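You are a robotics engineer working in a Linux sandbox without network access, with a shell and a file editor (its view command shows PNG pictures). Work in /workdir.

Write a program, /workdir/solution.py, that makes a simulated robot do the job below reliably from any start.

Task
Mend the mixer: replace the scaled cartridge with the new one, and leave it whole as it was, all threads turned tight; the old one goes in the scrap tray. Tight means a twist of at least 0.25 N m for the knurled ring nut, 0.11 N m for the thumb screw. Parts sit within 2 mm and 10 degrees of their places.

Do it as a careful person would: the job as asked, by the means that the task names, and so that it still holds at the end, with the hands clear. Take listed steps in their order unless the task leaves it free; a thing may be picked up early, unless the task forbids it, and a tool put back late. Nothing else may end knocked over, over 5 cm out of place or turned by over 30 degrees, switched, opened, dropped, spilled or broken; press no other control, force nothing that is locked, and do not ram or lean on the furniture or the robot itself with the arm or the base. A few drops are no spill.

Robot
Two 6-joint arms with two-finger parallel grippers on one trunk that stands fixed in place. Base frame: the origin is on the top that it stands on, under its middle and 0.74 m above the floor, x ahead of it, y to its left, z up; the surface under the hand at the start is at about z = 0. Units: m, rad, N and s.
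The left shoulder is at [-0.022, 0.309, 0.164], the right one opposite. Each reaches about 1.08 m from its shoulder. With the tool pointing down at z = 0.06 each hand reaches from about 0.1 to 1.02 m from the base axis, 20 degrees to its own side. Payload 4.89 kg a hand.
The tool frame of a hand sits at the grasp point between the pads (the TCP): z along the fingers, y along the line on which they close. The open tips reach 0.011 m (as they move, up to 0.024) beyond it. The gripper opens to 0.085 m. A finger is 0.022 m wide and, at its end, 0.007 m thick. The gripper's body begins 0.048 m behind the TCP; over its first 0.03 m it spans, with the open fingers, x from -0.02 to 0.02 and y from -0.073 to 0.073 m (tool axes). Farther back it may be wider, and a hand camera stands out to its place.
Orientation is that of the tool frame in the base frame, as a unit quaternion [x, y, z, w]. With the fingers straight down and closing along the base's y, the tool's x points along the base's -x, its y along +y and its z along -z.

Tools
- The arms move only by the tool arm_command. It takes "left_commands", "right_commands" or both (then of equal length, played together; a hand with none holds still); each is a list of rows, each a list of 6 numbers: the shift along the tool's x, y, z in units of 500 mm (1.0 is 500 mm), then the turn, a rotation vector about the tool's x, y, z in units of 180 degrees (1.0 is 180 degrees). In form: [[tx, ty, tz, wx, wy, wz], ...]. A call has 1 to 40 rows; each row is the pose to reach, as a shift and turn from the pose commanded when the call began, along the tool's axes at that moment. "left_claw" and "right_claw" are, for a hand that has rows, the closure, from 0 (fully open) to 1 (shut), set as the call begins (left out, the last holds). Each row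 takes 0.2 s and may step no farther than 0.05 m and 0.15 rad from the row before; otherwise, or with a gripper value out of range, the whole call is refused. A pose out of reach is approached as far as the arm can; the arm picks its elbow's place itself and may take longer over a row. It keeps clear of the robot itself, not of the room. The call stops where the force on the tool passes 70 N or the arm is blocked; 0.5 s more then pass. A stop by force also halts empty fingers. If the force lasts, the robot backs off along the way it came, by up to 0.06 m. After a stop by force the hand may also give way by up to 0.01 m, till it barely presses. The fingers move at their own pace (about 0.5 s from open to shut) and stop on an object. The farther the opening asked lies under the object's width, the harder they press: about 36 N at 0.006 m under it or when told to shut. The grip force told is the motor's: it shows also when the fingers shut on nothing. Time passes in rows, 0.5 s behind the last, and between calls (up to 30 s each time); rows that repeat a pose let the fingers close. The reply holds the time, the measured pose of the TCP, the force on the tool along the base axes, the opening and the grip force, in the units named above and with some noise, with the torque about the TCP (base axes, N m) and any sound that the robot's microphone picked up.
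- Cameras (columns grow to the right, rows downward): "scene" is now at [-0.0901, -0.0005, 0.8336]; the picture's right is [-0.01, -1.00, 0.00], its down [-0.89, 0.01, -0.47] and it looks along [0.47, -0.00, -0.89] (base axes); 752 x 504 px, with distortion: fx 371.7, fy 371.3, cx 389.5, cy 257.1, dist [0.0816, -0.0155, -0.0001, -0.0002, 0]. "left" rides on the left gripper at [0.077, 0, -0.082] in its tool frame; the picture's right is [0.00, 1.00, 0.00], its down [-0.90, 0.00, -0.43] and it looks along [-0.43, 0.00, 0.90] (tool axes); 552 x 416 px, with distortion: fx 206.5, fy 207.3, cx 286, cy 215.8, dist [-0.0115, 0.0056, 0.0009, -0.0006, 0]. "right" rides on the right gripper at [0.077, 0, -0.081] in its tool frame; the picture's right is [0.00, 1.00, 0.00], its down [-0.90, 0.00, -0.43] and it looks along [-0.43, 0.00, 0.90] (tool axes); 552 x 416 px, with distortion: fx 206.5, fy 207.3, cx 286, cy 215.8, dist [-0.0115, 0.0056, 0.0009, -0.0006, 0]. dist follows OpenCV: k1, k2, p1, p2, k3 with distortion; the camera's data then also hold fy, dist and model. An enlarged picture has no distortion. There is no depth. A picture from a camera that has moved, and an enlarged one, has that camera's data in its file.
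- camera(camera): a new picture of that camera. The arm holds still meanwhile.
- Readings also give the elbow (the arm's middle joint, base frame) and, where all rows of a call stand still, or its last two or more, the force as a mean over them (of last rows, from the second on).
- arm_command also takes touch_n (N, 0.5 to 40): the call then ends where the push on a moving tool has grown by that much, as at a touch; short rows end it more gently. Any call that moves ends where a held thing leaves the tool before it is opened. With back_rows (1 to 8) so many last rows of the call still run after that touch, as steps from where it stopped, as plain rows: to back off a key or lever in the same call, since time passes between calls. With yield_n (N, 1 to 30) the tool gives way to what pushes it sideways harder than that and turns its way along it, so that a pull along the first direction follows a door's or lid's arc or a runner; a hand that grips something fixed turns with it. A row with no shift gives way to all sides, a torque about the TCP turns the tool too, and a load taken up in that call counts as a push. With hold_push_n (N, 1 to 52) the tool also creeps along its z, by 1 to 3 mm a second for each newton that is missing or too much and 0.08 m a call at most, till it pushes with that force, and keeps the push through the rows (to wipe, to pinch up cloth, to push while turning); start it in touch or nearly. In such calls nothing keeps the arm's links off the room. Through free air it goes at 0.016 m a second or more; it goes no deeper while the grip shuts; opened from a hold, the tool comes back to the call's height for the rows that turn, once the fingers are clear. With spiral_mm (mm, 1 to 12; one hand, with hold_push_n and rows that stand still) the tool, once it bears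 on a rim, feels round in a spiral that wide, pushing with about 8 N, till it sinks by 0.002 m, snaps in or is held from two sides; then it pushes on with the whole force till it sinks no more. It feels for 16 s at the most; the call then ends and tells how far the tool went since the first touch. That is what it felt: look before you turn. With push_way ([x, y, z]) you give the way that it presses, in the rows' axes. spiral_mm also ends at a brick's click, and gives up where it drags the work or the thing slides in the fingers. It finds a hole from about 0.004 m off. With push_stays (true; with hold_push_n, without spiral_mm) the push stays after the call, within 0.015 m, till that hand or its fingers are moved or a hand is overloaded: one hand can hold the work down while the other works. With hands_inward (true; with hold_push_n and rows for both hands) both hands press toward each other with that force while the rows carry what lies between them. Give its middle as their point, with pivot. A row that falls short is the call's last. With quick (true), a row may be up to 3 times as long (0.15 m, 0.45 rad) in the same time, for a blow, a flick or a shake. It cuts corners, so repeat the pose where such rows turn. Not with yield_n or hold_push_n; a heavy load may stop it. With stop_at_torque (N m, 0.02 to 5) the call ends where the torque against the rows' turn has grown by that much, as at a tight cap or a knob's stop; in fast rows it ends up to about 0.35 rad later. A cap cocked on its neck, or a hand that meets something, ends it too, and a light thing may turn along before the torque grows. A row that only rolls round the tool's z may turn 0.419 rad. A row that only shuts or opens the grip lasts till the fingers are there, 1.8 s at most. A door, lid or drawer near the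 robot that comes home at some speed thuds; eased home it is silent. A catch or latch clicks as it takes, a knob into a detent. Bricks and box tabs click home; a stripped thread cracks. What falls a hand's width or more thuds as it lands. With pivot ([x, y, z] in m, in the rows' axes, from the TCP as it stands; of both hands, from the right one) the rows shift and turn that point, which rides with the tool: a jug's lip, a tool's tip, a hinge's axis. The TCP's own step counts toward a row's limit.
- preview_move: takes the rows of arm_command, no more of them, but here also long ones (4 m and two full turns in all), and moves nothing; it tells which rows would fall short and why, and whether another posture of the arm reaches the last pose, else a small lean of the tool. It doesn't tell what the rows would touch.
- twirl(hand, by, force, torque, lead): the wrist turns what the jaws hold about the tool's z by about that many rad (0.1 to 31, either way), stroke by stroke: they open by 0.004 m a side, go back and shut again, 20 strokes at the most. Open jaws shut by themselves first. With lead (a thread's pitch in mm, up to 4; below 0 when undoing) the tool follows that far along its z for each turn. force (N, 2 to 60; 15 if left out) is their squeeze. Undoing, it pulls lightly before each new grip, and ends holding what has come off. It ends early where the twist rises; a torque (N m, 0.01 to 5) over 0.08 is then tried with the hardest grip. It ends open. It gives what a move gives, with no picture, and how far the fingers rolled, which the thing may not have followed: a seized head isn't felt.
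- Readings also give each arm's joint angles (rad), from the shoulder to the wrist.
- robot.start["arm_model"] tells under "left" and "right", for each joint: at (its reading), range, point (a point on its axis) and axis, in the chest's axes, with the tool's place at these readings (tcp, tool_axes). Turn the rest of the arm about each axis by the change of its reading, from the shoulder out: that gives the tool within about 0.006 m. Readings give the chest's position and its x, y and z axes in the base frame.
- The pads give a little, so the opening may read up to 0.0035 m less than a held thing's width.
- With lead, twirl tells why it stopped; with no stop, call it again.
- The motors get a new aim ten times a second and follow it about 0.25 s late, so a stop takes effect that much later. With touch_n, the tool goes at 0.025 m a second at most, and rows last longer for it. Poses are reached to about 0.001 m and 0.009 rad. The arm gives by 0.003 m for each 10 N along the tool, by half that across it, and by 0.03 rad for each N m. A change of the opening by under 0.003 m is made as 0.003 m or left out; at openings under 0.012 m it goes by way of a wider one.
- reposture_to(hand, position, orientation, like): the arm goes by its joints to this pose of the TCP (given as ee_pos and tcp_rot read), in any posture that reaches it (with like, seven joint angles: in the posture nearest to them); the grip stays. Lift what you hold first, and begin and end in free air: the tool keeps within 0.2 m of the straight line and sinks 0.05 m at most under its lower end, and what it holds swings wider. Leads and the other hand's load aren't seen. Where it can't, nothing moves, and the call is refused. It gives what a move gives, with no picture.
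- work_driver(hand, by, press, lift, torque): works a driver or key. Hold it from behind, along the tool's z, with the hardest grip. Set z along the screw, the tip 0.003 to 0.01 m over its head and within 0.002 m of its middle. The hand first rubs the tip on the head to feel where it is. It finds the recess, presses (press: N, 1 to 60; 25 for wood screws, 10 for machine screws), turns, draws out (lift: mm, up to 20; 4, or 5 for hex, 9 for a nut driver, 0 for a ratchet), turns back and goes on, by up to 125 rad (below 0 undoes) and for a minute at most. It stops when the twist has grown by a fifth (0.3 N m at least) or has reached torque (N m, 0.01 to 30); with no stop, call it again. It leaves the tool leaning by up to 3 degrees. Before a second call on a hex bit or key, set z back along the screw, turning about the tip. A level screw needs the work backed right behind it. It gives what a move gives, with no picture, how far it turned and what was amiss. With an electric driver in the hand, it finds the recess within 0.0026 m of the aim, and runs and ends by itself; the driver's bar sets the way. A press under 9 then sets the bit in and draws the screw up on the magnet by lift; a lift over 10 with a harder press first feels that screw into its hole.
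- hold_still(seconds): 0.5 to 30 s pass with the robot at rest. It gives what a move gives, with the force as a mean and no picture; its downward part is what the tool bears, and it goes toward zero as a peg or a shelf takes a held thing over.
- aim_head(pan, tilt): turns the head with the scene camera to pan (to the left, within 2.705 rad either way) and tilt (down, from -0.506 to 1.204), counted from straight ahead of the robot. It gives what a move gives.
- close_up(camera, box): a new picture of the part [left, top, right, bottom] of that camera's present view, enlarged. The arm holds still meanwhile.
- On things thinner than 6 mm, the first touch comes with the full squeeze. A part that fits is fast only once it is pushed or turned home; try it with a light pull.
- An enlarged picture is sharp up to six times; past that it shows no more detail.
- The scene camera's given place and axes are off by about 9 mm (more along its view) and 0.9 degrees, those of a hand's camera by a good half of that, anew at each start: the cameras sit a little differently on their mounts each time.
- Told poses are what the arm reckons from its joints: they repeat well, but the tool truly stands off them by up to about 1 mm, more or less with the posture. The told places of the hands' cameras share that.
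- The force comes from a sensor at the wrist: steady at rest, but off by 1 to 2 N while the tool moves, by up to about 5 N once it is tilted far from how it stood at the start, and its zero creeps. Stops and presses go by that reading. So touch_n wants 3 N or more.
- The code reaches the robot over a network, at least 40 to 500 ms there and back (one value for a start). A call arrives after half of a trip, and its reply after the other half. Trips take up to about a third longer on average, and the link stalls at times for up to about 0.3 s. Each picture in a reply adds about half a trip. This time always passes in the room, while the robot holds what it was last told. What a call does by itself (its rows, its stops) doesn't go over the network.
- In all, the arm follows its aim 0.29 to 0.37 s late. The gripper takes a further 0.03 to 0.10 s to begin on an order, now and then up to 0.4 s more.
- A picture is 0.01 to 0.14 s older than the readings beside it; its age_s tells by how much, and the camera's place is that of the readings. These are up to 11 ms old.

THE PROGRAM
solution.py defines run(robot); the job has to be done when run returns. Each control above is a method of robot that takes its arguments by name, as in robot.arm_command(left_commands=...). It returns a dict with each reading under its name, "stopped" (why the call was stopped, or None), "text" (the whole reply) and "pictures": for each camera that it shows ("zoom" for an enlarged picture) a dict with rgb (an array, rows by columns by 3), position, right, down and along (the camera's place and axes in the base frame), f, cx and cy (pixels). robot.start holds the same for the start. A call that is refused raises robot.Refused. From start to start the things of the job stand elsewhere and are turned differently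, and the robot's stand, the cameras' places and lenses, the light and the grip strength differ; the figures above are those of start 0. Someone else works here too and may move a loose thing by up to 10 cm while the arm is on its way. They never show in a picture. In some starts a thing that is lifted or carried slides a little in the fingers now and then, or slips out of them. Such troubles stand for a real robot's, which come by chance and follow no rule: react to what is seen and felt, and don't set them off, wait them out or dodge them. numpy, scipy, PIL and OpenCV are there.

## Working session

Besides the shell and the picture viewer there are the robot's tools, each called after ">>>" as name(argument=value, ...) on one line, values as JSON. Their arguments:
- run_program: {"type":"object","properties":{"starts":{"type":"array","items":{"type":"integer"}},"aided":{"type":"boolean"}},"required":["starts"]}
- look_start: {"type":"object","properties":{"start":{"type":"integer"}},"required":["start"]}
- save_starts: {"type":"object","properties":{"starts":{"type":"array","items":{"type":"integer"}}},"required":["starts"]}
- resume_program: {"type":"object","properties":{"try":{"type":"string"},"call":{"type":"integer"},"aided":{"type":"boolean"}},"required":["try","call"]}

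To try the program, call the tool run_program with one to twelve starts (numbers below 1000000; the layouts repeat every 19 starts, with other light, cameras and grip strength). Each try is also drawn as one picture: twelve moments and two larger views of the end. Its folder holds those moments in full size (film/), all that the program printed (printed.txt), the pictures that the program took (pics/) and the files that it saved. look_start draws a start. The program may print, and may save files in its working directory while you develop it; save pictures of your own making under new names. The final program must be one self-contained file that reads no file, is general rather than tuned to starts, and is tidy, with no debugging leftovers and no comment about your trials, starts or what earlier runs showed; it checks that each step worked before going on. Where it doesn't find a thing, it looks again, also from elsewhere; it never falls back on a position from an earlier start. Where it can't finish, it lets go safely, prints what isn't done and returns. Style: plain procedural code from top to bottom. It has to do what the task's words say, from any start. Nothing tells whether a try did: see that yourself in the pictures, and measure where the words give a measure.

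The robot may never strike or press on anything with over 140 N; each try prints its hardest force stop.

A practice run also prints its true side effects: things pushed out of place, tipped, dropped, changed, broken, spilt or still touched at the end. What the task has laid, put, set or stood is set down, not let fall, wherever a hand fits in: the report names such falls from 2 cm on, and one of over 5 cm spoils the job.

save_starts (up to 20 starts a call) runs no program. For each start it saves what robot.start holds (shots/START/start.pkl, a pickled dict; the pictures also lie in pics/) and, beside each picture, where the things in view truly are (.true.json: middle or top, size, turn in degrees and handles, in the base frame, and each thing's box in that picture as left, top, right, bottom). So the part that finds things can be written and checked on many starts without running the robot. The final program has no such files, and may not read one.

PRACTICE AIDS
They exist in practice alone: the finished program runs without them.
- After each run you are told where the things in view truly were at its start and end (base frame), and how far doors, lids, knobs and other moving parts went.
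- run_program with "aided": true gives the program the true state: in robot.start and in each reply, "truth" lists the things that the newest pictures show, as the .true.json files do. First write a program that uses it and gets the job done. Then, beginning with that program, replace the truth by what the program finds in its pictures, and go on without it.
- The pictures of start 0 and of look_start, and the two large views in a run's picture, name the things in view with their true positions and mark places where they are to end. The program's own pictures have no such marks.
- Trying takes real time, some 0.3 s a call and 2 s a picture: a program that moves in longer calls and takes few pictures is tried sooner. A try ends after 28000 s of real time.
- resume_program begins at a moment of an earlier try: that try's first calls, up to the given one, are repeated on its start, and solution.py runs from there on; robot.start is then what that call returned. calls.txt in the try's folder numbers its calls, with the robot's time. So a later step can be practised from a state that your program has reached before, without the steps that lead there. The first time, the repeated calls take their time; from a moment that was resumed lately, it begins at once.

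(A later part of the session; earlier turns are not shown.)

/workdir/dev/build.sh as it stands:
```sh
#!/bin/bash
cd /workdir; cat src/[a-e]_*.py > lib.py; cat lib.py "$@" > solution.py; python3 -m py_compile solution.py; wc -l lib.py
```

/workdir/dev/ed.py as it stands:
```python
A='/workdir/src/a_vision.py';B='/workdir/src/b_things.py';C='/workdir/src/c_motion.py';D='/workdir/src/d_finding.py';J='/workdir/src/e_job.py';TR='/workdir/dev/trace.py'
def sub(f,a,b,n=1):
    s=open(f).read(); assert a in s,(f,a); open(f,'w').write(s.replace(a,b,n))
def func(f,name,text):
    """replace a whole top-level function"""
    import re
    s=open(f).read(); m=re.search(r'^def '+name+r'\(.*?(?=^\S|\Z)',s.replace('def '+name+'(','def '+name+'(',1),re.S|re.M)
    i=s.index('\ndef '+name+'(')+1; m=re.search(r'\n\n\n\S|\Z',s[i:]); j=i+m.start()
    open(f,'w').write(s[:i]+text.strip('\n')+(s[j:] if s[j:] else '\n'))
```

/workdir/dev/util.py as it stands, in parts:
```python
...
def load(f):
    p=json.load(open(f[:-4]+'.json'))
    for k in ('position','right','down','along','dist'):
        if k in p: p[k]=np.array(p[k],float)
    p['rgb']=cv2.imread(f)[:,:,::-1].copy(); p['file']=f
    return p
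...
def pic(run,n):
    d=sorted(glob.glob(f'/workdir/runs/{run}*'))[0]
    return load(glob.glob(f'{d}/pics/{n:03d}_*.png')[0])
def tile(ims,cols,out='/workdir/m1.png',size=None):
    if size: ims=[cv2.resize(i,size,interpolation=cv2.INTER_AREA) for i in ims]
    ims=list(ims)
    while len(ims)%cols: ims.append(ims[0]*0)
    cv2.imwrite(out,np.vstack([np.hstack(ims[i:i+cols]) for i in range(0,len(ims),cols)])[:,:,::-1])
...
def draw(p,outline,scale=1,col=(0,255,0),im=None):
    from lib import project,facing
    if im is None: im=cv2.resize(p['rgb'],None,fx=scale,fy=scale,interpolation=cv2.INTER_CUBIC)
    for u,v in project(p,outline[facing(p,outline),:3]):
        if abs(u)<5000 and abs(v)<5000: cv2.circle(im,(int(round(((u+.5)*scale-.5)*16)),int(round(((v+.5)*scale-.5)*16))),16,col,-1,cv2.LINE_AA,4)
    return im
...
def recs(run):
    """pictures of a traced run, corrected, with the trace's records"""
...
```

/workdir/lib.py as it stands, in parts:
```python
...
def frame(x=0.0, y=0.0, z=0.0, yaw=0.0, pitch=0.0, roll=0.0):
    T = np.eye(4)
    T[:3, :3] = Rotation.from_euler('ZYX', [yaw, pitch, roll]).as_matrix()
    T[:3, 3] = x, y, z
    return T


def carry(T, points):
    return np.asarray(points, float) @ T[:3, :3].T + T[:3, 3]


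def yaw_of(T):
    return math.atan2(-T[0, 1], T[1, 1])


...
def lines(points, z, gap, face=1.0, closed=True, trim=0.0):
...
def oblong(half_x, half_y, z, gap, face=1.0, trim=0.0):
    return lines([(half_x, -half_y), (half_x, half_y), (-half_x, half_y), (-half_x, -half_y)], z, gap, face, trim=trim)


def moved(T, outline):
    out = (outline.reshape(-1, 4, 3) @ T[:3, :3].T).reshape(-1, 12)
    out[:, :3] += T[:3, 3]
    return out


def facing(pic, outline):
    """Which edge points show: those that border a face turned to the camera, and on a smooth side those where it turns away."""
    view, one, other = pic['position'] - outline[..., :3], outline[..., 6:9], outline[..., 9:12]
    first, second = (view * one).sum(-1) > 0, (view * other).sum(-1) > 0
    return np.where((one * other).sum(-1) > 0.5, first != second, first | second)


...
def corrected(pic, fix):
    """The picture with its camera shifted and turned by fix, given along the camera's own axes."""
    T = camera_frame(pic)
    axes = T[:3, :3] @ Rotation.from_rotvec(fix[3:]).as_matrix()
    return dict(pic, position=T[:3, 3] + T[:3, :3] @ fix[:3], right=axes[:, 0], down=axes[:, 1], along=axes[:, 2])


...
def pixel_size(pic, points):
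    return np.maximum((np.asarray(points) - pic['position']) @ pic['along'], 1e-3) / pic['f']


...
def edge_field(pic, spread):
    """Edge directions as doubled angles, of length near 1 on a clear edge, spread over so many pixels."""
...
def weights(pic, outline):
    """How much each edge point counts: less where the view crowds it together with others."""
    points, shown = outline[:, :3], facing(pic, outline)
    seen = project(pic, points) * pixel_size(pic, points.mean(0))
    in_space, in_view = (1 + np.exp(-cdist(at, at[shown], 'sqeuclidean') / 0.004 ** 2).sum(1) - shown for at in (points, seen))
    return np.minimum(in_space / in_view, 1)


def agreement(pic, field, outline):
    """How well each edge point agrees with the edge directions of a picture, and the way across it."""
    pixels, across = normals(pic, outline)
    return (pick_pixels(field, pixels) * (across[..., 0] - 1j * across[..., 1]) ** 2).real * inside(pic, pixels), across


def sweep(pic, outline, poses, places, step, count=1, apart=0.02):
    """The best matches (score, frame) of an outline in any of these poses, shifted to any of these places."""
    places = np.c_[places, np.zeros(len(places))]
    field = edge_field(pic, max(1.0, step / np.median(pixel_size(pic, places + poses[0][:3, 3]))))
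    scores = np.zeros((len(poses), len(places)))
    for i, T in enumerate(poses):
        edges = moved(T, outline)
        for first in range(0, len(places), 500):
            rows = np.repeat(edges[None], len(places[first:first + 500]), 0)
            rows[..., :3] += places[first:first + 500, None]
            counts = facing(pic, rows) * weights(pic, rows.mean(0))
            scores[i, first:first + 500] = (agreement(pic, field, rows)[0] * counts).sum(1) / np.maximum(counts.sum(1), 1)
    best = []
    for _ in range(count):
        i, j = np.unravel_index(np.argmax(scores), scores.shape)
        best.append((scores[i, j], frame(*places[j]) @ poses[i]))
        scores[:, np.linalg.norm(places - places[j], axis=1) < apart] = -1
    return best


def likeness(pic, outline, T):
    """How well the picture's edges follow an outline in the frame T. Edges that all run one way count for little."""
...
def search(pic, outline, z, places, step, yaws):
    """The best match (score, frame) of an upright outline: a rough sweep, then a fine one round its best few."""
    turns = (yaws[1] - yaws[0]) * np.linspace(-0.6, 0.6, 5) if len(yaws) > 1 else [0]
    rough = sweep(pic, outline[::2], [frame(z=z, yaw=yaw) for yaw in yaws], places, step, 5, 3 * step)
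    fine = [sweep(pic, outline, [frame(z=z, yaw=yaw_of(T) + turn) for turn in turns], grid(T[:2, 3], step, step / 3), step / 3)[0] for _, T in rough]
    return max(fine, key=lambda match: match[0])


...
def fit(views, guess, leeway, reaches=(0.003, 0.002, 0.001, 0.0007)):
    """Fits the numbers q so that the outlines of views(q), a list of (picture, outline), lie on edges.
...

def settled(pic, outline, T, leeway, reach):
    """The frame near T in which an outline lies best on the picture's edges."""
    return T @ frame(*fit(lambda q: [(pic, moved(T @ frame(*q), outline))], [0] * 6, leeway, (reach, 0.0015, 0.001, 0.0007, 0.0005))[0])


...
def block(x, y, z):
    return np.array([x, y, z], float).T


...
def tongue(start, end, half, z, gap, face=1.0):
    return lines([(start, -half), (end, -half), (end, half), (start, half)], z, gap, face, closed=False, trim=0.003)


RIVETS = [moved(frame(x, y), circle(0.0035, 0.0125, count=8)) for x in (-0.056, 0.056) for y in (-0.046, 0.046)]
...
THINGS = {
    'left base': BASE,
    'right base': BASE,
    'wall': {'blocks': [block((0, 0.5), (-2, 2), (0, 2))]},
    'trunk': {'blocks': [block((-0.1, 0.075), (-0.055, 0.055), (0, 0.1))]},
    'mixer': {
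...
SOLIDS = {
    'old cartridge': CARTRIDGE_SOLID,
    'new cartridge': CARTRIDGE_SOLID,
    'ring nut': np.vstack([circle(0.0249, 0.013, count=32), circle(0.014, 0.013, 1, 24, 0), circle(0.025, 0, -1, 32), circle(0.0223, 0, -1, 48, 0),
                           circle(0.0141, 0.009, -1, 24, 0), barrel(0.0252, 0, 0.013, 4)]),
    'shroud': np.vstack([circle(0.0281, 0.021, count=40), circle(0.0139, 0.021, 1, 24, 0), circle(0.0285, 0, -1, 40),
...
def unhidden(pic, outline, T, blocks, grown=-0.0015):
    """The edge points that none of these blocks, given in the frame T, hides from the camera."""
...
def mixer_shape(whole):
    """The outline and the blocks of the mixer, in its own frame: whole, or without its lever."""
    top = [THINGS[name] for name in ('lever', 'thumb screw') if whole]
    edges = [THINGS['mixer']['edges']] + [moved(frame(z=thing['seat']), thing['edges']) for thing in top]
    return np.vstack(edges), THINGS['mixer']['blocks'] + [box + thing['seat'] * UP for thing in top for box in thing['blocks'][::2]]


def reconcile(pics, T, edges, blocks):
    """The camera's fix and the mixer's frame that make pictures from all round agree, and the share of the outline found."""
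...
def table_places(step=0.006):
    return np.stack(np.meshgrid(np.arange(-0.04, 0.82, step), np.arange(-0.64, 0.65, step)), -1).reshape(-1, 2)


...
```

```bash
cd /workdir; python3 - <<'E'
import sys; sys.path.insert(0,'dev')
from ed import *
func(A,'sweep','''
def scores_of(pic, outline, poses, places, step):
    """How well an outline matches in each of these poses (rows), shifted to each of these places (columns)."""
    places = np.c_[places, np.zeros(len(places))]
    field = edge_field(pic, max(1.0, step / np.median(pixel_size(pic, places + poses[0][:3, 3]))))
    scores = np.zeros((len(poses), len(places)))
    for i, T in enumerate(poses):
        edges = moved(T, outline)
        for first in range(0, len(places), 500):
            rows = np.repeat(edges[None], len(places[first:first + 500]), 0)
            rows[..., :3] += places[first:first + 500, None]
            counts = facing(pic, rows) * weights(pic, rows.mean(0))
            scores[i, first:first + 500] = (agreement(pic, field, rows)[0] * counts).sum(1) / np.maximum(counts.sum(1), 1)
    return scores


def sweep(pics, outline, poses, places, step, count=1, apart=0.02):
    """The best matches (score, frame), over all these pictures, of an outline in any of these poses and at any of these places."""
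    scores, best = sum(scores_of(pic, outline, poses, places, step) for pic in pics) / len(pics), []
    for _ in range(count):
        i, j = np.unravel_index(np.argmax(scores), scores.shape)
        best.append((scores[i, j], frame(*places[j]) @ poses[i]))
        scores[:, np.linalg.norm(places - places[j], axis=1) < apart] = -1
    return best
''')
func(A,'settled','''
def settled(pics, outline, T, leeway, reach):
    """The frame near T in which an outline lies best on the edges of these pictures."""
    q = fit(lambda q: [(pic, moved(T @ frame(*q), outline)) for pic in pics], [0] * 6, leeway, (reach, 0.0015, 0.001, 0.0007, 0.0005))[0]
    return T @ frame(*q)
''')
E
sed -i 's/sweep(pic, /sweep([pic], /g; s/settled(pic, /settled([pic], /g' src/*.py; grep -n 'sweep(\|settled(' src/*.py | cut -c1-150; dev/build.sh dev/trace.py
cat > dev/e52.py <<'E'
import sys,time; sys.path.insert(0,'/workdir/dev')
from util import *
import lib; from lib import *
run='052_start175'
P=[pic(run,n) for n in (87,89,92,94)]
M=frame(.195,-.03,0,math.pi/2)
edges,blocks=mixer_shape(False)
fix,M,share=reconcile(P,M,edges,blocks); print(fix,M[:3,3],share)
P=[corrected(p,fix) for p in P]
def match_lever(pics,M):
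    edges, fits = SOLIDS['lever'], []
    places = carry(M, corners_)[:, :2] - M[:2,3]
    for pitch in np.radians(np.arange(0,91,10)):
        T = frame(pitch=pitch)
        low = carry(T, edges[:, :3])[:, 2].min()
        heights = [0.125-low] + [z for z in np.arange(0.172,0.2,0.006) if z > 0.128-low]
        poses = [M @ frame(z=z, yaw=yaw) @ T for z in heights for yaw in np.radians(np.arange(-30,31,10))]
        s,T = sweep(pics, edges[::2], poses, places, 0.004)[0]
        for reach in (0.004,0.002):
            T = settled(pics, edges, T, [0.003,0.003,0.003,0.15,0.15,0.15], reach)
        L=[likeness(p,edges,T) for p in pics]
        R=np.linalg.inv(M)@T
        print(round(s,2),np.round(L,2),np.round(R[:3,3],3),np.round(Rotation.from_matrix(R[:3,:3]).as_euler('ZYX',True)))
        fits.append((np.mean(L),T))
    return max(fits,key=lambda e:e[0])
corners_=np.stack(np.meshgrid(np.arange(-0.02,0.12,0.004),np.arange(-0.024,0.025,0.004),0),-1).reshape(-1,3)
t=time.time(); s,T=match_lever(P,M); print(s,time.time()-t, carry(T,(0.04,0,0.0125)))
tile([cv2.resize(draw(p,moved(T,SOLIDS['lever'])),(552,416)) for p in P],2)
E
python3 dev/e52.py
```

```text
src/a_vision.py:194:def sweep(pics, outline, poses, places, step, count=1, apart=0.02):
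src/a_vision.py:223:    rough = sweep([pic], outline[::2], [frame(z=z, yaw=yaw) for yaw in yaws], places, step, 5, 3 * step)
src/a_vision.py:224:    fine = [sweep([pic], outline, [frame(z=z, yaw=yaw_of(T) + turn) for turn in turns], grid(T[:2, 3], step, step / 3), step / 3)[
src/a_vision.py:283:def settled(pics, outline, T, leeway, reach):
src/d_finding.py:140:        T = sweep([pic], edges[::2], [frame(z=level - low, yaw=yaw) @ T for level in levels for yaw in yaws], grid(middle, 0.027,
src/d_finding.py:142:            T = settled([pic], edges, T, [0.003, 0.003, 0.003, 0.001, 0.15, 0.15], reach)
src/d_finding.py:161:        T = settled([pic], edges, T, leeway, 0.002)
src/d_finding.py:183:    rise = sweep([pic], edges, poses, T[None, :2, 3], 0.0015)[0][1][2, 3] - T[2, 3]
src/d_finding.py:202:    best = sweep([pic], edges[::2], poses, np.zeros((1, 2)), 0.002)[0][1]
1615 lib.py
[-0.00320753 -0.00052413 -0.01204762  0.00103675  0.00498272  0.00096996] [ 0.19433015 -0.02968593  0.        ] 0.6348245513649355
0.23 [-0.37  0.08  0.18  0.26] [ 0.015 -0.013  0.123] [-0.  0. -5.]
0.2 [-0.24  0.21  0.01 -0.09] [0.011 0.004 0.126] [-11.   8.  -1.]
0.2 [ 0.06 -0.11 -0.19 -0.22] [0.008 0.003 0.142] [-12.  17.  -5.]
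0.18 [ 0.12  0.19 -0.01 -0.18] [-0.004  0.002  0.161] [-11.  29.  -5.]
0.15 [ 0.08  0.29  0.12 -0.  ] [-0.001  0.     0.176] [ 0. 40.  0.]
0.12 [-0.03  0.19 -0.26  0.24] [-0.008 -0.     0.195] [-1. 49.  1.]
0.08 [-0.02 -0.19 -0.17  0.29] [ 0.036 -0.001  0.206] [-0. 59. -1.]
0.15 [0.18 0.   0.18 0.14] [ 0.001 -0.001  0.214] [-2. 71. -2.]
0.09 [-0.2  -0.02  0.1   0.18] [ 0.023 -0.011  0.225] [24. 81. -2.]
0.1 [ 0.06  0.08 -0.1  -0.04] [0.032 0.005 0.234] [-136.   89. -118.]
0.1262273660676886 12.265275955200195 [ 0.1955387  -0.00380279  0.18066011]
```

View /workdir/m1.png

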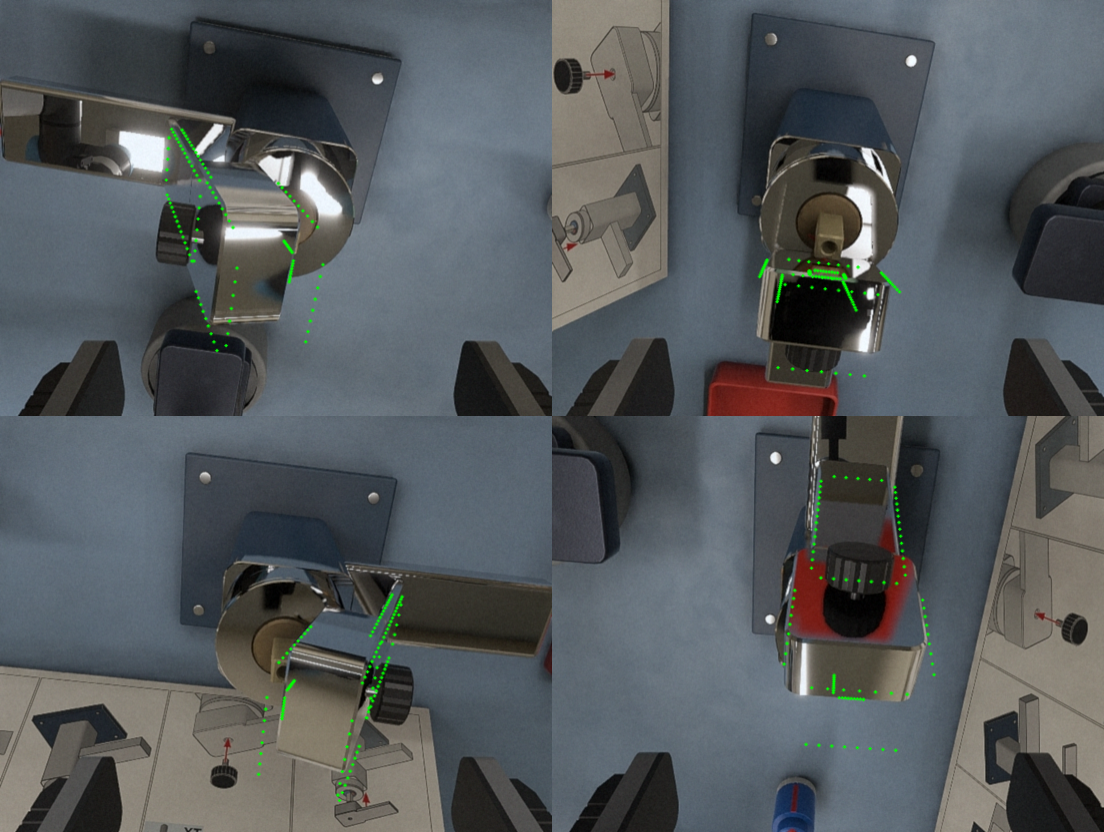

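```bash
cd /workdir; cat > dev/e53.py <<'E'
import sys,time; sys.path.insert(0,'/workdir/dev')
from util import *
import lib; from lib import *
run='052_start175'
P=[pic(run,n) for n in (87,89,92,94)]
M=frame(.195,-.03,0,math.pi/2)
edges,blocks=mixer_shape(False)
fix,M,share=reconcile(P,M,edges,blocks)
P=[corrected(p,fix) for p in P]
T=frame(.191,.001,.162,math.pi/2,math.radians(71.5))@frame(-.04,0,-.0125)
E=SOLIDS['lever']
for reach in (.006,0.004,0.002): T = settled(P, E, T, [0.003,0.003,0.003,0.15,0.15,0.15], reach)
R=np.linalg.inv(M)@T
print([likeness(p,E,T) for p in P],np.round(R[:3,3],3),np.round(Rotation.from_matrix(R[:3,:3]).as_euler('ZYX',True)),carry(R,(.105,0,.02)))
tile([cv2.resize(draw(p,moved(M,edges),col=(255,255,0),im=draw(p,moved(T,SOLIDS['lever']))),(828,624)) for p in P],2)
E
python3 dev/e53.py
```

```text
[np.float64(0.25980992293319477), np.float64(-0.00870188597853354), np.float64(0.11893983596856364), np.float64(0.415146043148042)] [0.007 0.    0.195] [ 5. 72.  6.] [0.05886282 0.00236233 0.10175964]
```

View /workdir/m1.png

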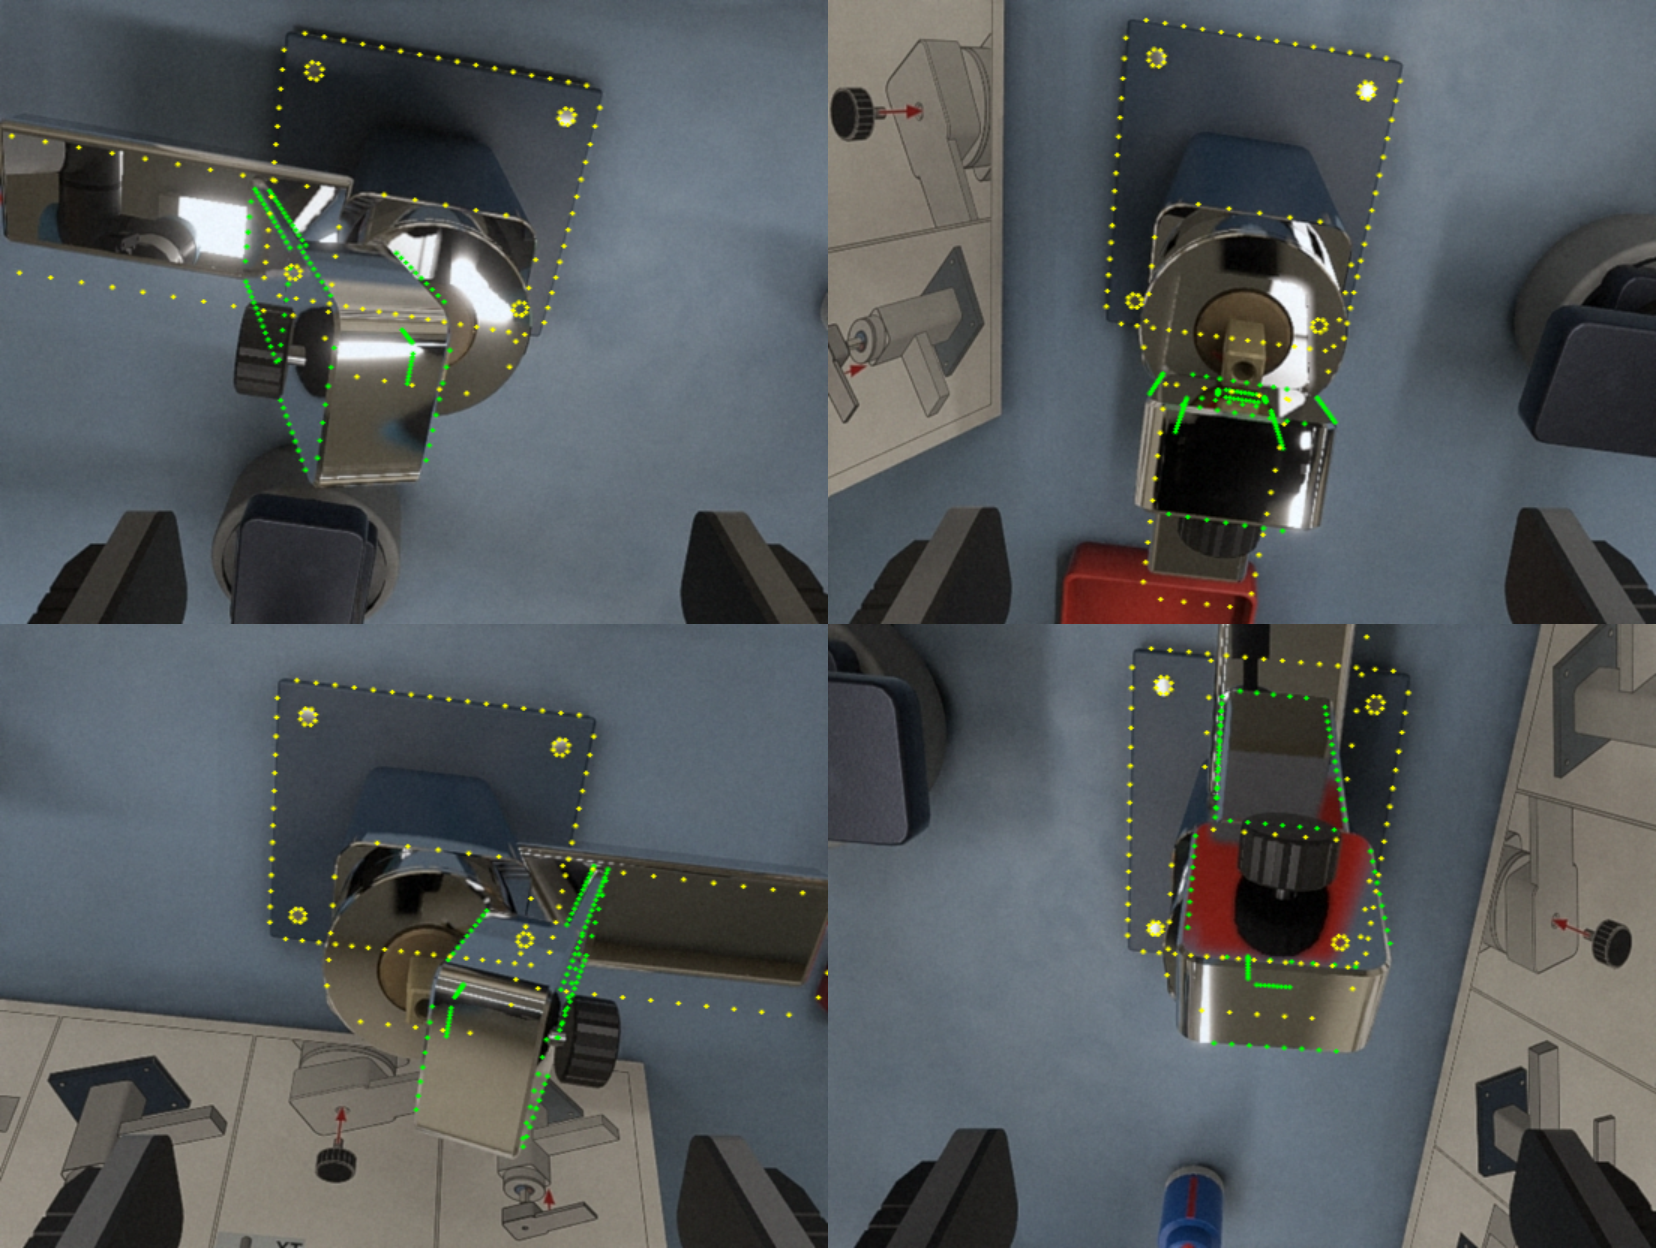

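```bash
cd /workdir; cat > dev/e54.py <<'E'
import sys,time; sys.path.insert(0,'/workdir/dev')
from util import *
import lib; from lib import *
import os
S=[]
for d in sorted(glob.glob('/workdir/runs/05[01]*')):
    R=recs(d.split('/')[-1])
    A=[r for r in R if r['caller'] and r['caller'][:2]==('align_camera','left')][1:5]
    after=next(r for r in R if r['n']>A[-1]['n'])
    M=after['where']['mixer']; fix=after['fixes']['left']
    S.append((d.split('/')[-1],[corrected(r['pic'],fix) for r in A],M))
run='052_start175'
P=[pic(run,n) for n in (87,89,92,94)]
fix,M,share=reconcile(P,frame(.195,-.03,0,math.pi/2),*mixer_shape(False)); S.append((run,[corrected(p,fix) for p in P],M))
pickle.dump(S,open('/workdir/dev/alignset.pkl','wb'))
blocks=mixer_shape(True)[1]; blocks=[b for i,b in enumerate(blocks) if i!=3]
for name,P,M in S:
    def out(q): return moved(M@frame(0.034,0,q[0],0,q[3]),tongue(0,0.1,0.02,0,0.005)*np.r_[q[2]/0.1,q[1]/0.02,[1]*10])
    q0=[0.102,0.019,0.108,0]
    vis=[unhidden(p,out(q0),M,blocks) for p in P]
    q,s=fit(lambda q:[(p,out(q)[v]) for p,v in zip(P,vis)],q0,[0.01,0.005,0.01,0.1],(0.004,0.003,0.002,0.001,0.0007))
    print(name,np.round(q,4),round(s,2))
tile([cv2.resize(draw(p,out(q)),(552,416)) for p in P]+[cv2.resize(draw(p,moved(S[0][2]@np.linalg.inv(M),out(q))),(552,416)) for p in S[0][1]],3)
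E
python3 dev/e54.py
```

```text
050_start147 [0.1031 0.0193 0.1139 0.0463] 0.39
050_start151 [0.0999 0.0188 0.1131 0.0031] 0.59
050_start157 [ 0.0993  0.0188  0.1127 -0.005 ] 0.59
050_start158 [ 0.1016  0.0193  0.1109 -0.0252] 0.52
050_start159 [0.0983 0.0186 0.114  0.0061] 0.57
050_start160 [0.1037 0.0196 0.1096 0.0037] 0.55
050_start161 [ 0.0998  0.019   0.1128 -0.0013] 0.5
050_start162 [ 0.0987  0.0186  0.1126 -0.0042] 0.59
050_start163 [ 0.0988  0.0181  0.108  -0.0062] 0.46
050_start164 [ 0.0997  0.0187  0.1132 -0.0029] 0.62
050_start165 [ 0.0991  0.0188  0.1125 -0.0066] 0.63
050_start166 [ 0.0994  0.0186  0.1126 -0.0069] 0.61
051_start101 [0.1049 0.02   0.1115 0.0039] 0.6
051_start102 [ 0.099   0.0185  0.113  -0.0068] 0.54
051_start103 [ 0.0998  0.0192  0.1138 -0.0017] 0.6
051_start104 [ 0.0998  0.0188  0.113  -0.0056] 0.55
051_start105 [0.0998 0.0186 0.1127 0.0012] 0.54
051_start106 [ 0.0998  0.019   0.1057 -0.008 ] 0.6
052_start175 [0.1001 0.0187 0.1132 0.0023] 0.58
numpy/_core/fromnumeric.py:3860: RuntimeWarning: Mean of empty slice.
  return _methods._mean(a, axis=axis, dtype=dtype,
numpy/_core/_methods.py:144: RuntimeWarning: invalid value encountered in scalar divide
  ret = ret.dtype.type(ret / rcount)
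```

View /workdir/m1.png

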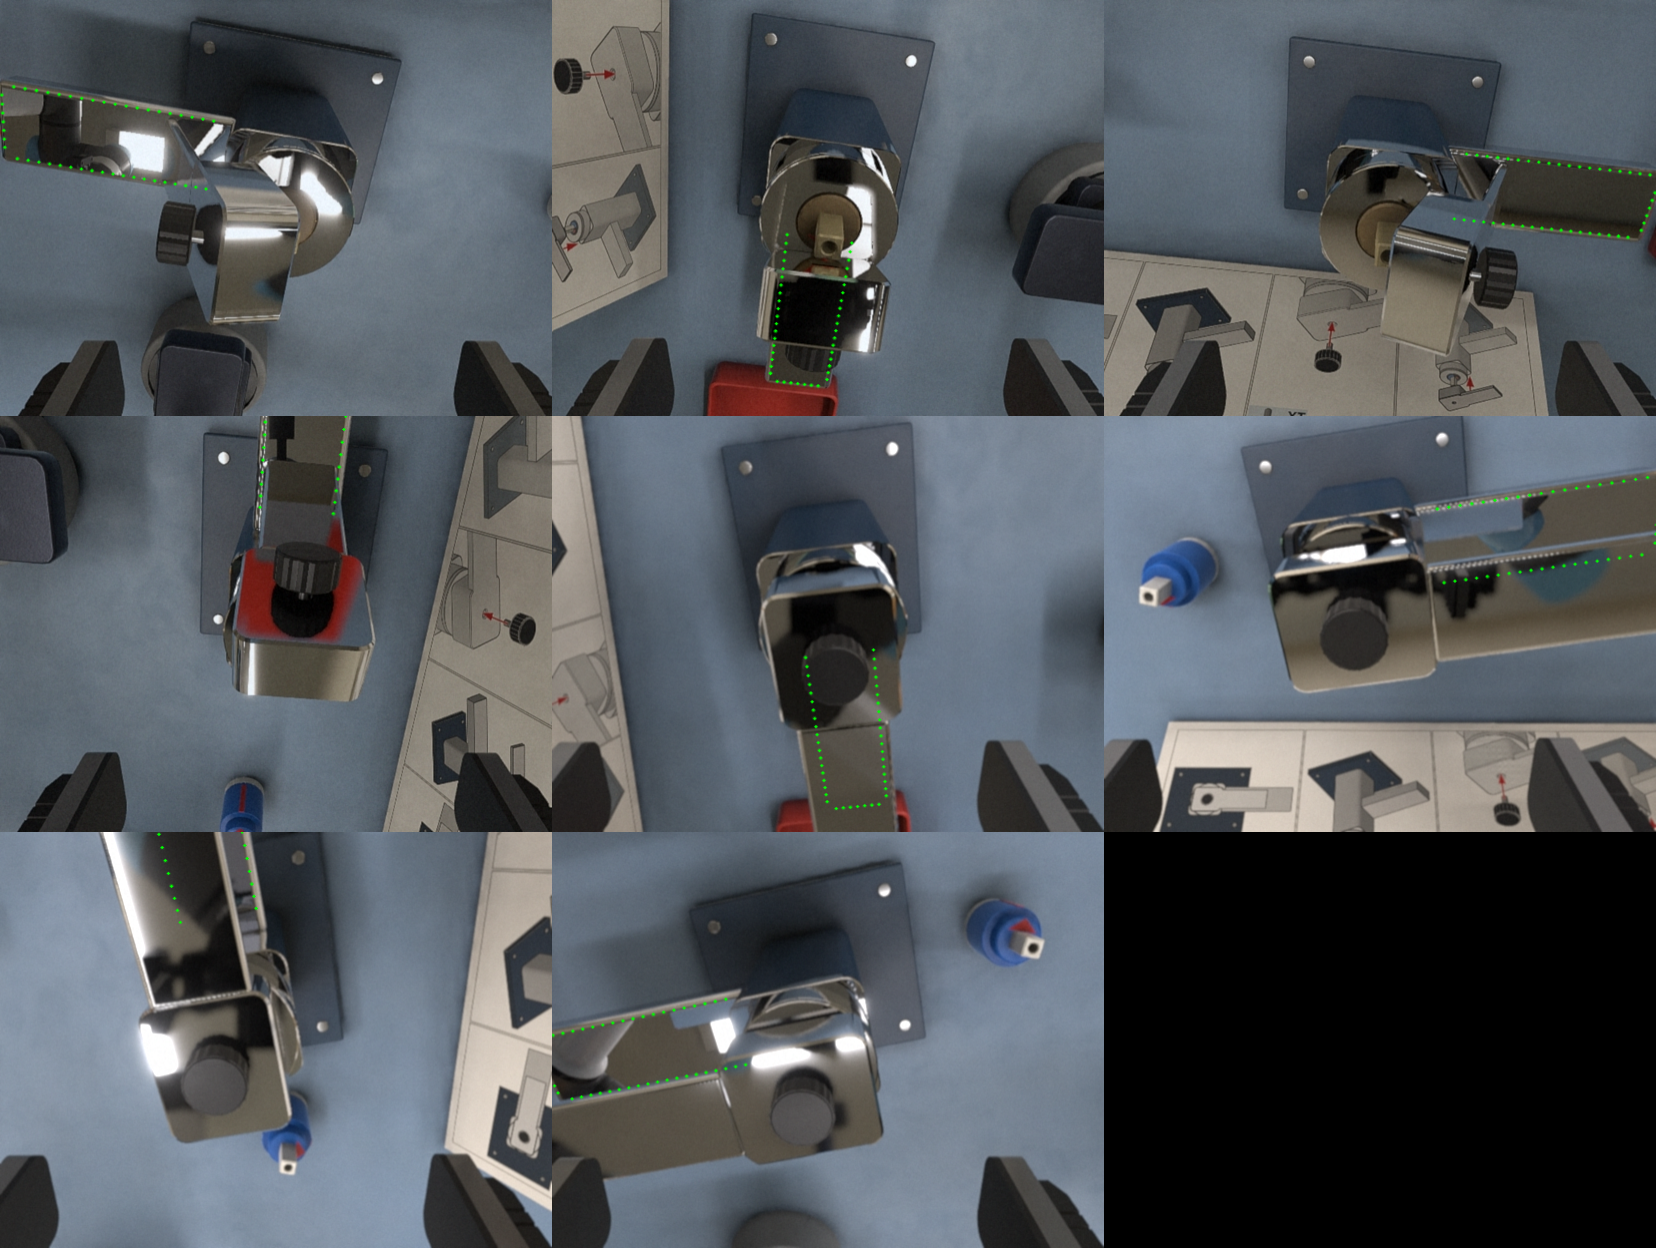

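```bash
cd /workdir; cat > dev/e55.py <<'E'
import sys,time; sys.path.insert(0,'/workdir/dev')
from util import *
import lib; from lib import *
from multiprocessing import Pool
import os
def new():
    THINGS['mixer']['edges']=np.vstack([oblong(0.07, 0.06, 0.01, 0.008, trim=0.004), *RIVETS, oblong(0.029, 0.029, 0.15, 0.008, trim=0.007), tongue(0.034, 0.147, 0.0188, 0.1, 0.01)])
    THINGS['mixer']['blocks']=THINGS['mixer']['blocks'][:3]+[block((0,0.149),(-0.021,0.021),(0.075,0.1))]
OLD=dict(THINGS['mixer'])
def one(d):
    R=recs(d.split('/')[-1])
    A=[r for r in R if r['caller'] and r['caller'][:2]==('align_camera','left')][1:5]
    t=next((r['true']['thumb screw']['centre'] for r in R[:6] if 'thumb screw' in r['true']),None)
    if t is None or len(A)<4 or 'seen' not in R[0]: return ''
    out=d.split('/')[-1]
    for k in (0,1):
        THINGS['mixer'].update(OLD)
        if k: new()
        places=table_places(0.012); ahead = places[(places[:, 0] > 0.08) & (abs(places[:, 1]) < 0.5)]
        s,T=search(R[0]['pic'],mixer_shape(True)[0],0,ahead,0.012,np.arange(24)*math.pi/12)
        fix,M,share=reconcile([r['pic'] for r in A],frame(t[0]+.006,t[1]-.005,0,math.pi/2+.02),*mixer_shape(True))
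        out+=f" | {s:.2f} {np.round((T[:2,3]-t[:2])*1000)} {math.degrees(yaw_of(T))-90:5.1f}; {share:.2f} {np.round((M[:2,3]-t[:2])*1000,1)} {math.degrees(yaw_of(M))-90:5.2f} dz{fix[2]*1000:5.1f}"
    return out
ds=[d for d in sorted(glob.glob('/workdir/runs/049*')+glob.glob('/workdir/runs/050*'))]
with Pool(os.cpu_count()) as p:
    for o in p.map(one,ds): print(o)
S=pickle.load(open('/workdir/dev/alignset.pkl','rb'))
for name,P,M in S[1::3]:
    def out(q): return moved(M,lines([(0.05,-0.02),(0.14,-0.02)],q[0],0.005,-1,False))
    def out2(q): return moved(M,lines([(0.14,0.02),(0.05,0.02)],q[0],0.005,-1,False))
    print(name,[fit(lambda q:[(p,np.vstack([out(q),out2(q)])) for p in P],[z],[0.01],(0.002,0.001,0.0007)) for z in (0.065,0.075,0.085)])
E
nproc; time python3 dev/e55.py 2>&1 | grep -v Warn
```

```text
2
049_start147 | 0.50 [3. 0.]  -0.0; 0.65 [0.4 0.3] -0.03 dz  0.7 | 0.53 [3. 0.]  -0.0; 0.66 [0.3 0.4]  0.03 dz  0.7
049_start148 | 0.42 [5. 2.]  -0.0; 0.76 [-0.4  0.1]  0.44 dz  0.9 | 0.47 [ 5. -2.]  -0.0; 0.75 [-0.4  0.1]  0.53 dz  0.7
049_start149 | 0.42 [-9.  6.]  -0.0; 0.66 [-0.   0.1] -0.36 dz 12.5 | 0.44 [-9.  6.]  -0.0; 0.68 [0.  0.1] -0.37 dz 12.5
049_start150 | 0.41 [-7.  0.]  -0.0; 0.63 [-0.1 -0.8] -0.33 dz  8.1 | 0.46 [-7.  0.]  -0.0; 0.65 [-0.1 -0.7] -0.36 dz  8.0
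049_start151 | 0.47 [-1.  8.]  -0.0; 0.70 [-0.8 -0.9]  0.30 dz -2.4 | 0.47 [-1.  8.]  -0.0; 0.73 [-0.8 -0.9]  0.24 dz -2.6
049_start152 | 0.39 [  7. -10.]  -0.0; 0.74 [-0.4  0.2] -0.24 dz  1.4 | 0.42 [ 11. -10.]  -0.0; 0.77 [-0.3  0.2] -0.24 dz  1.4
049_start153 | 0.43 [-15.   8.]  -0.0; 0.71 [0.2 0.4]  0.18 dz  4.2 | 0.47 [-15.   8.]  -0.0; 0.73 [0.2 0.4]  0.25 dz  4.3
049_start154 | 0.43 [7. 2.]  -0.0; 0.73 [-0.1  0.1] -0.36 dz  5.2 | 0.47 [7. 2.]  -0.0; 0.75 [-0.1  0.1] -0.36 dz  5.0
049_start155 | 0.50 [ -5. -12.]  -0.0; 0.69 [-0.5  0.2] -0.18 dz  1.3 | 0.52 [ -5. -12.]  -0.0; 0.74 [-0.5  0.2] -0.22 dz  1.3
049_start156 | 0.49 [-3. -6.]  -0.0; 0.69 [ 0.3 -0.3] -0.18 dz -5.9 | 0.52 [ 1. -6.]  -0.0; 0.71 [ 0.3 -0.3] -0.22 dz -6.0
049_start157 | 0.38 [-11.  12.]  -0.0; 0.70 [ 0.4 -0. ] -0.56 dz -2.8 | 0.44 [-7. 12.]  -0.0; 0.73 [ 0.4 -0. ] -0.61 dz -2.9
049_start158 | 0.41 [-19.   0.]  -0.0; 0.67 [0.8 0.3]  0.05 dz-15.7 | 0.46 [-19.   0.]  -0.0; 0.71 [0.8 0.3]  0.07 dz-15.8
050_start147 | 0.50 [3. 0.]  -0.0; 0.64 [0.3 0.2] -0.02 dz  1.0 | 0.53 [3. 0.]  -0.0; 0.65 [0.3 0.2] -0.01 dz  0.9
050_start151 | 0.42 [-1.  8.]  -0.0; 0.69 [-0.7 -0.8]  0.30 dz -2.7 | 0.44 [-1.  8.]  -0.0; 0.71 [-0.7 -0.8]  0.29 dz -2.8
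050_start157 | 0.39 [-11.  12.]  -0.0; 0.68 [0.5 0.1] -0.62 dz -2.8 | 0.45 [-7. 12.]  -0.0; 0.70 [ 0.5 -0. ] -0.57 dz -3.2
050_start158 | 0.41 [-19.   0.]  -0.0; 0.67 [0.6 0.3] -0.01 dz-16.1 | 0.46 [-19.   0.]  -0.0; 0.71 [0.6 0.3]  0.08 dz-16.0
050_start159 | 0.35 [21. -4.]  -0.0; 0.74 [0.6 0.1]  0.09 dz  1.7 | 0.40 [21. -4.]  -0.0; 0.75 [0.6 0.1]  0.13 dz  1.5
050_start160 | 0.43 [-7.  0.]  -0.0; 0.73 [-0.3  0. ] -0.32 dz  3.6 | 0.44 [-7.  0.]  -0.0; 0.74 [-0.2  0. ] -0.38 dz  3.7
050_start161 | 0.39 [-3.  4.]  -0.0; 0.60 [-0.   0.2]  0.07 dz  1.3 | 0.46 [1. 4.]  -0.0; 0.64 [0.2 0.3] -0.17 dz  1.8
050_start162 | 0.51 [ 9. 10.]  -0.0; 0.69 [0.1 0. ]  0.11 dz  5.1 | 0.53 [ 9. 10.]  -0.0; 0.72 [0.1 0. ]  0.11 dz  4.9
050_start163 | 0.45 [-13.   0.]  -0.0; 0.68 [-0.8  0.2] -0.09 dz  6.3 | 0.49 [-9.  0.]  -0.0; 0.69 [-0.8  0.2] -0.00 dz  6.1
050_start164 | 0.44 [3. 6.]  -0.0; 0.72 [-0.1  0.2] -0.25 dz  9.1 | 0.46 [3. 6.]  -0.0; 0.73 [-0.1  0.1] -0.20 dz  8.7
050_start165 | 0.49 [-1. 16.]  -0.0; 0.74 [ 0.1 -0.3]  0.65 dz  3.1 | 0.53 [-1. 16.]  -0.0; 0.77 [ 0.1 -0.3]  0.67 dz  3.1
050_start166 | 0.46 [-17.   0.]  -0.0; 0.75 [ 0.9 -0.6] -0.27 dz  1.7 | 0.48 [-17.   0.]  -0.0; 0.77 [ 0.9 -0.6] -0.26 dz  1.7
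050_start151 [(array([0.07536226]), np.float64(0.3677809047630342)), (array([0.0774261]), np.float64(0.6936525830988148)), (array([0.09206404]), np.float64(0.5813904883156724))]
050_start159 [(array([0.07601784]), np.float64(0.7089194734573543)), (array([0.07627654]), np.float64(0.707827053461764)), (array([0.0921446]), np.float64(0.8366890318308502))]
050_start162 [(array([0.07592692]), np.float64(0.43843707076475114)), (array([0.07602045]), np.float64(0.43843508165770995)), (array([0.09170581]), np.float64(0.37455536973100945))]
050_start165 [(array([0.07663156]), np.float64(0.7238270044135694)), (array([0.07677844]), np.float64(0.7236992731888148)), (array([0.09225929]), np.float64(0.984659182273714))]
051_start102 [(array([0.07681481]), np.float64(0.588574338340591)), (array([0.07776609]), np.float64(0.5940018474093237)), (array([0.08877886]), np.float64(0.5696087863434324))]
051_start105 [(array([0.07621688]), np.float64(0.5075298866743615)), (array([0.07638358]), np.float64(0.5077021462041104)), (array([0.09078522]), np.float64(0.5665182533685487))]
real	2m43.535s
user	5m11.427s
sys	0m4.178s
```

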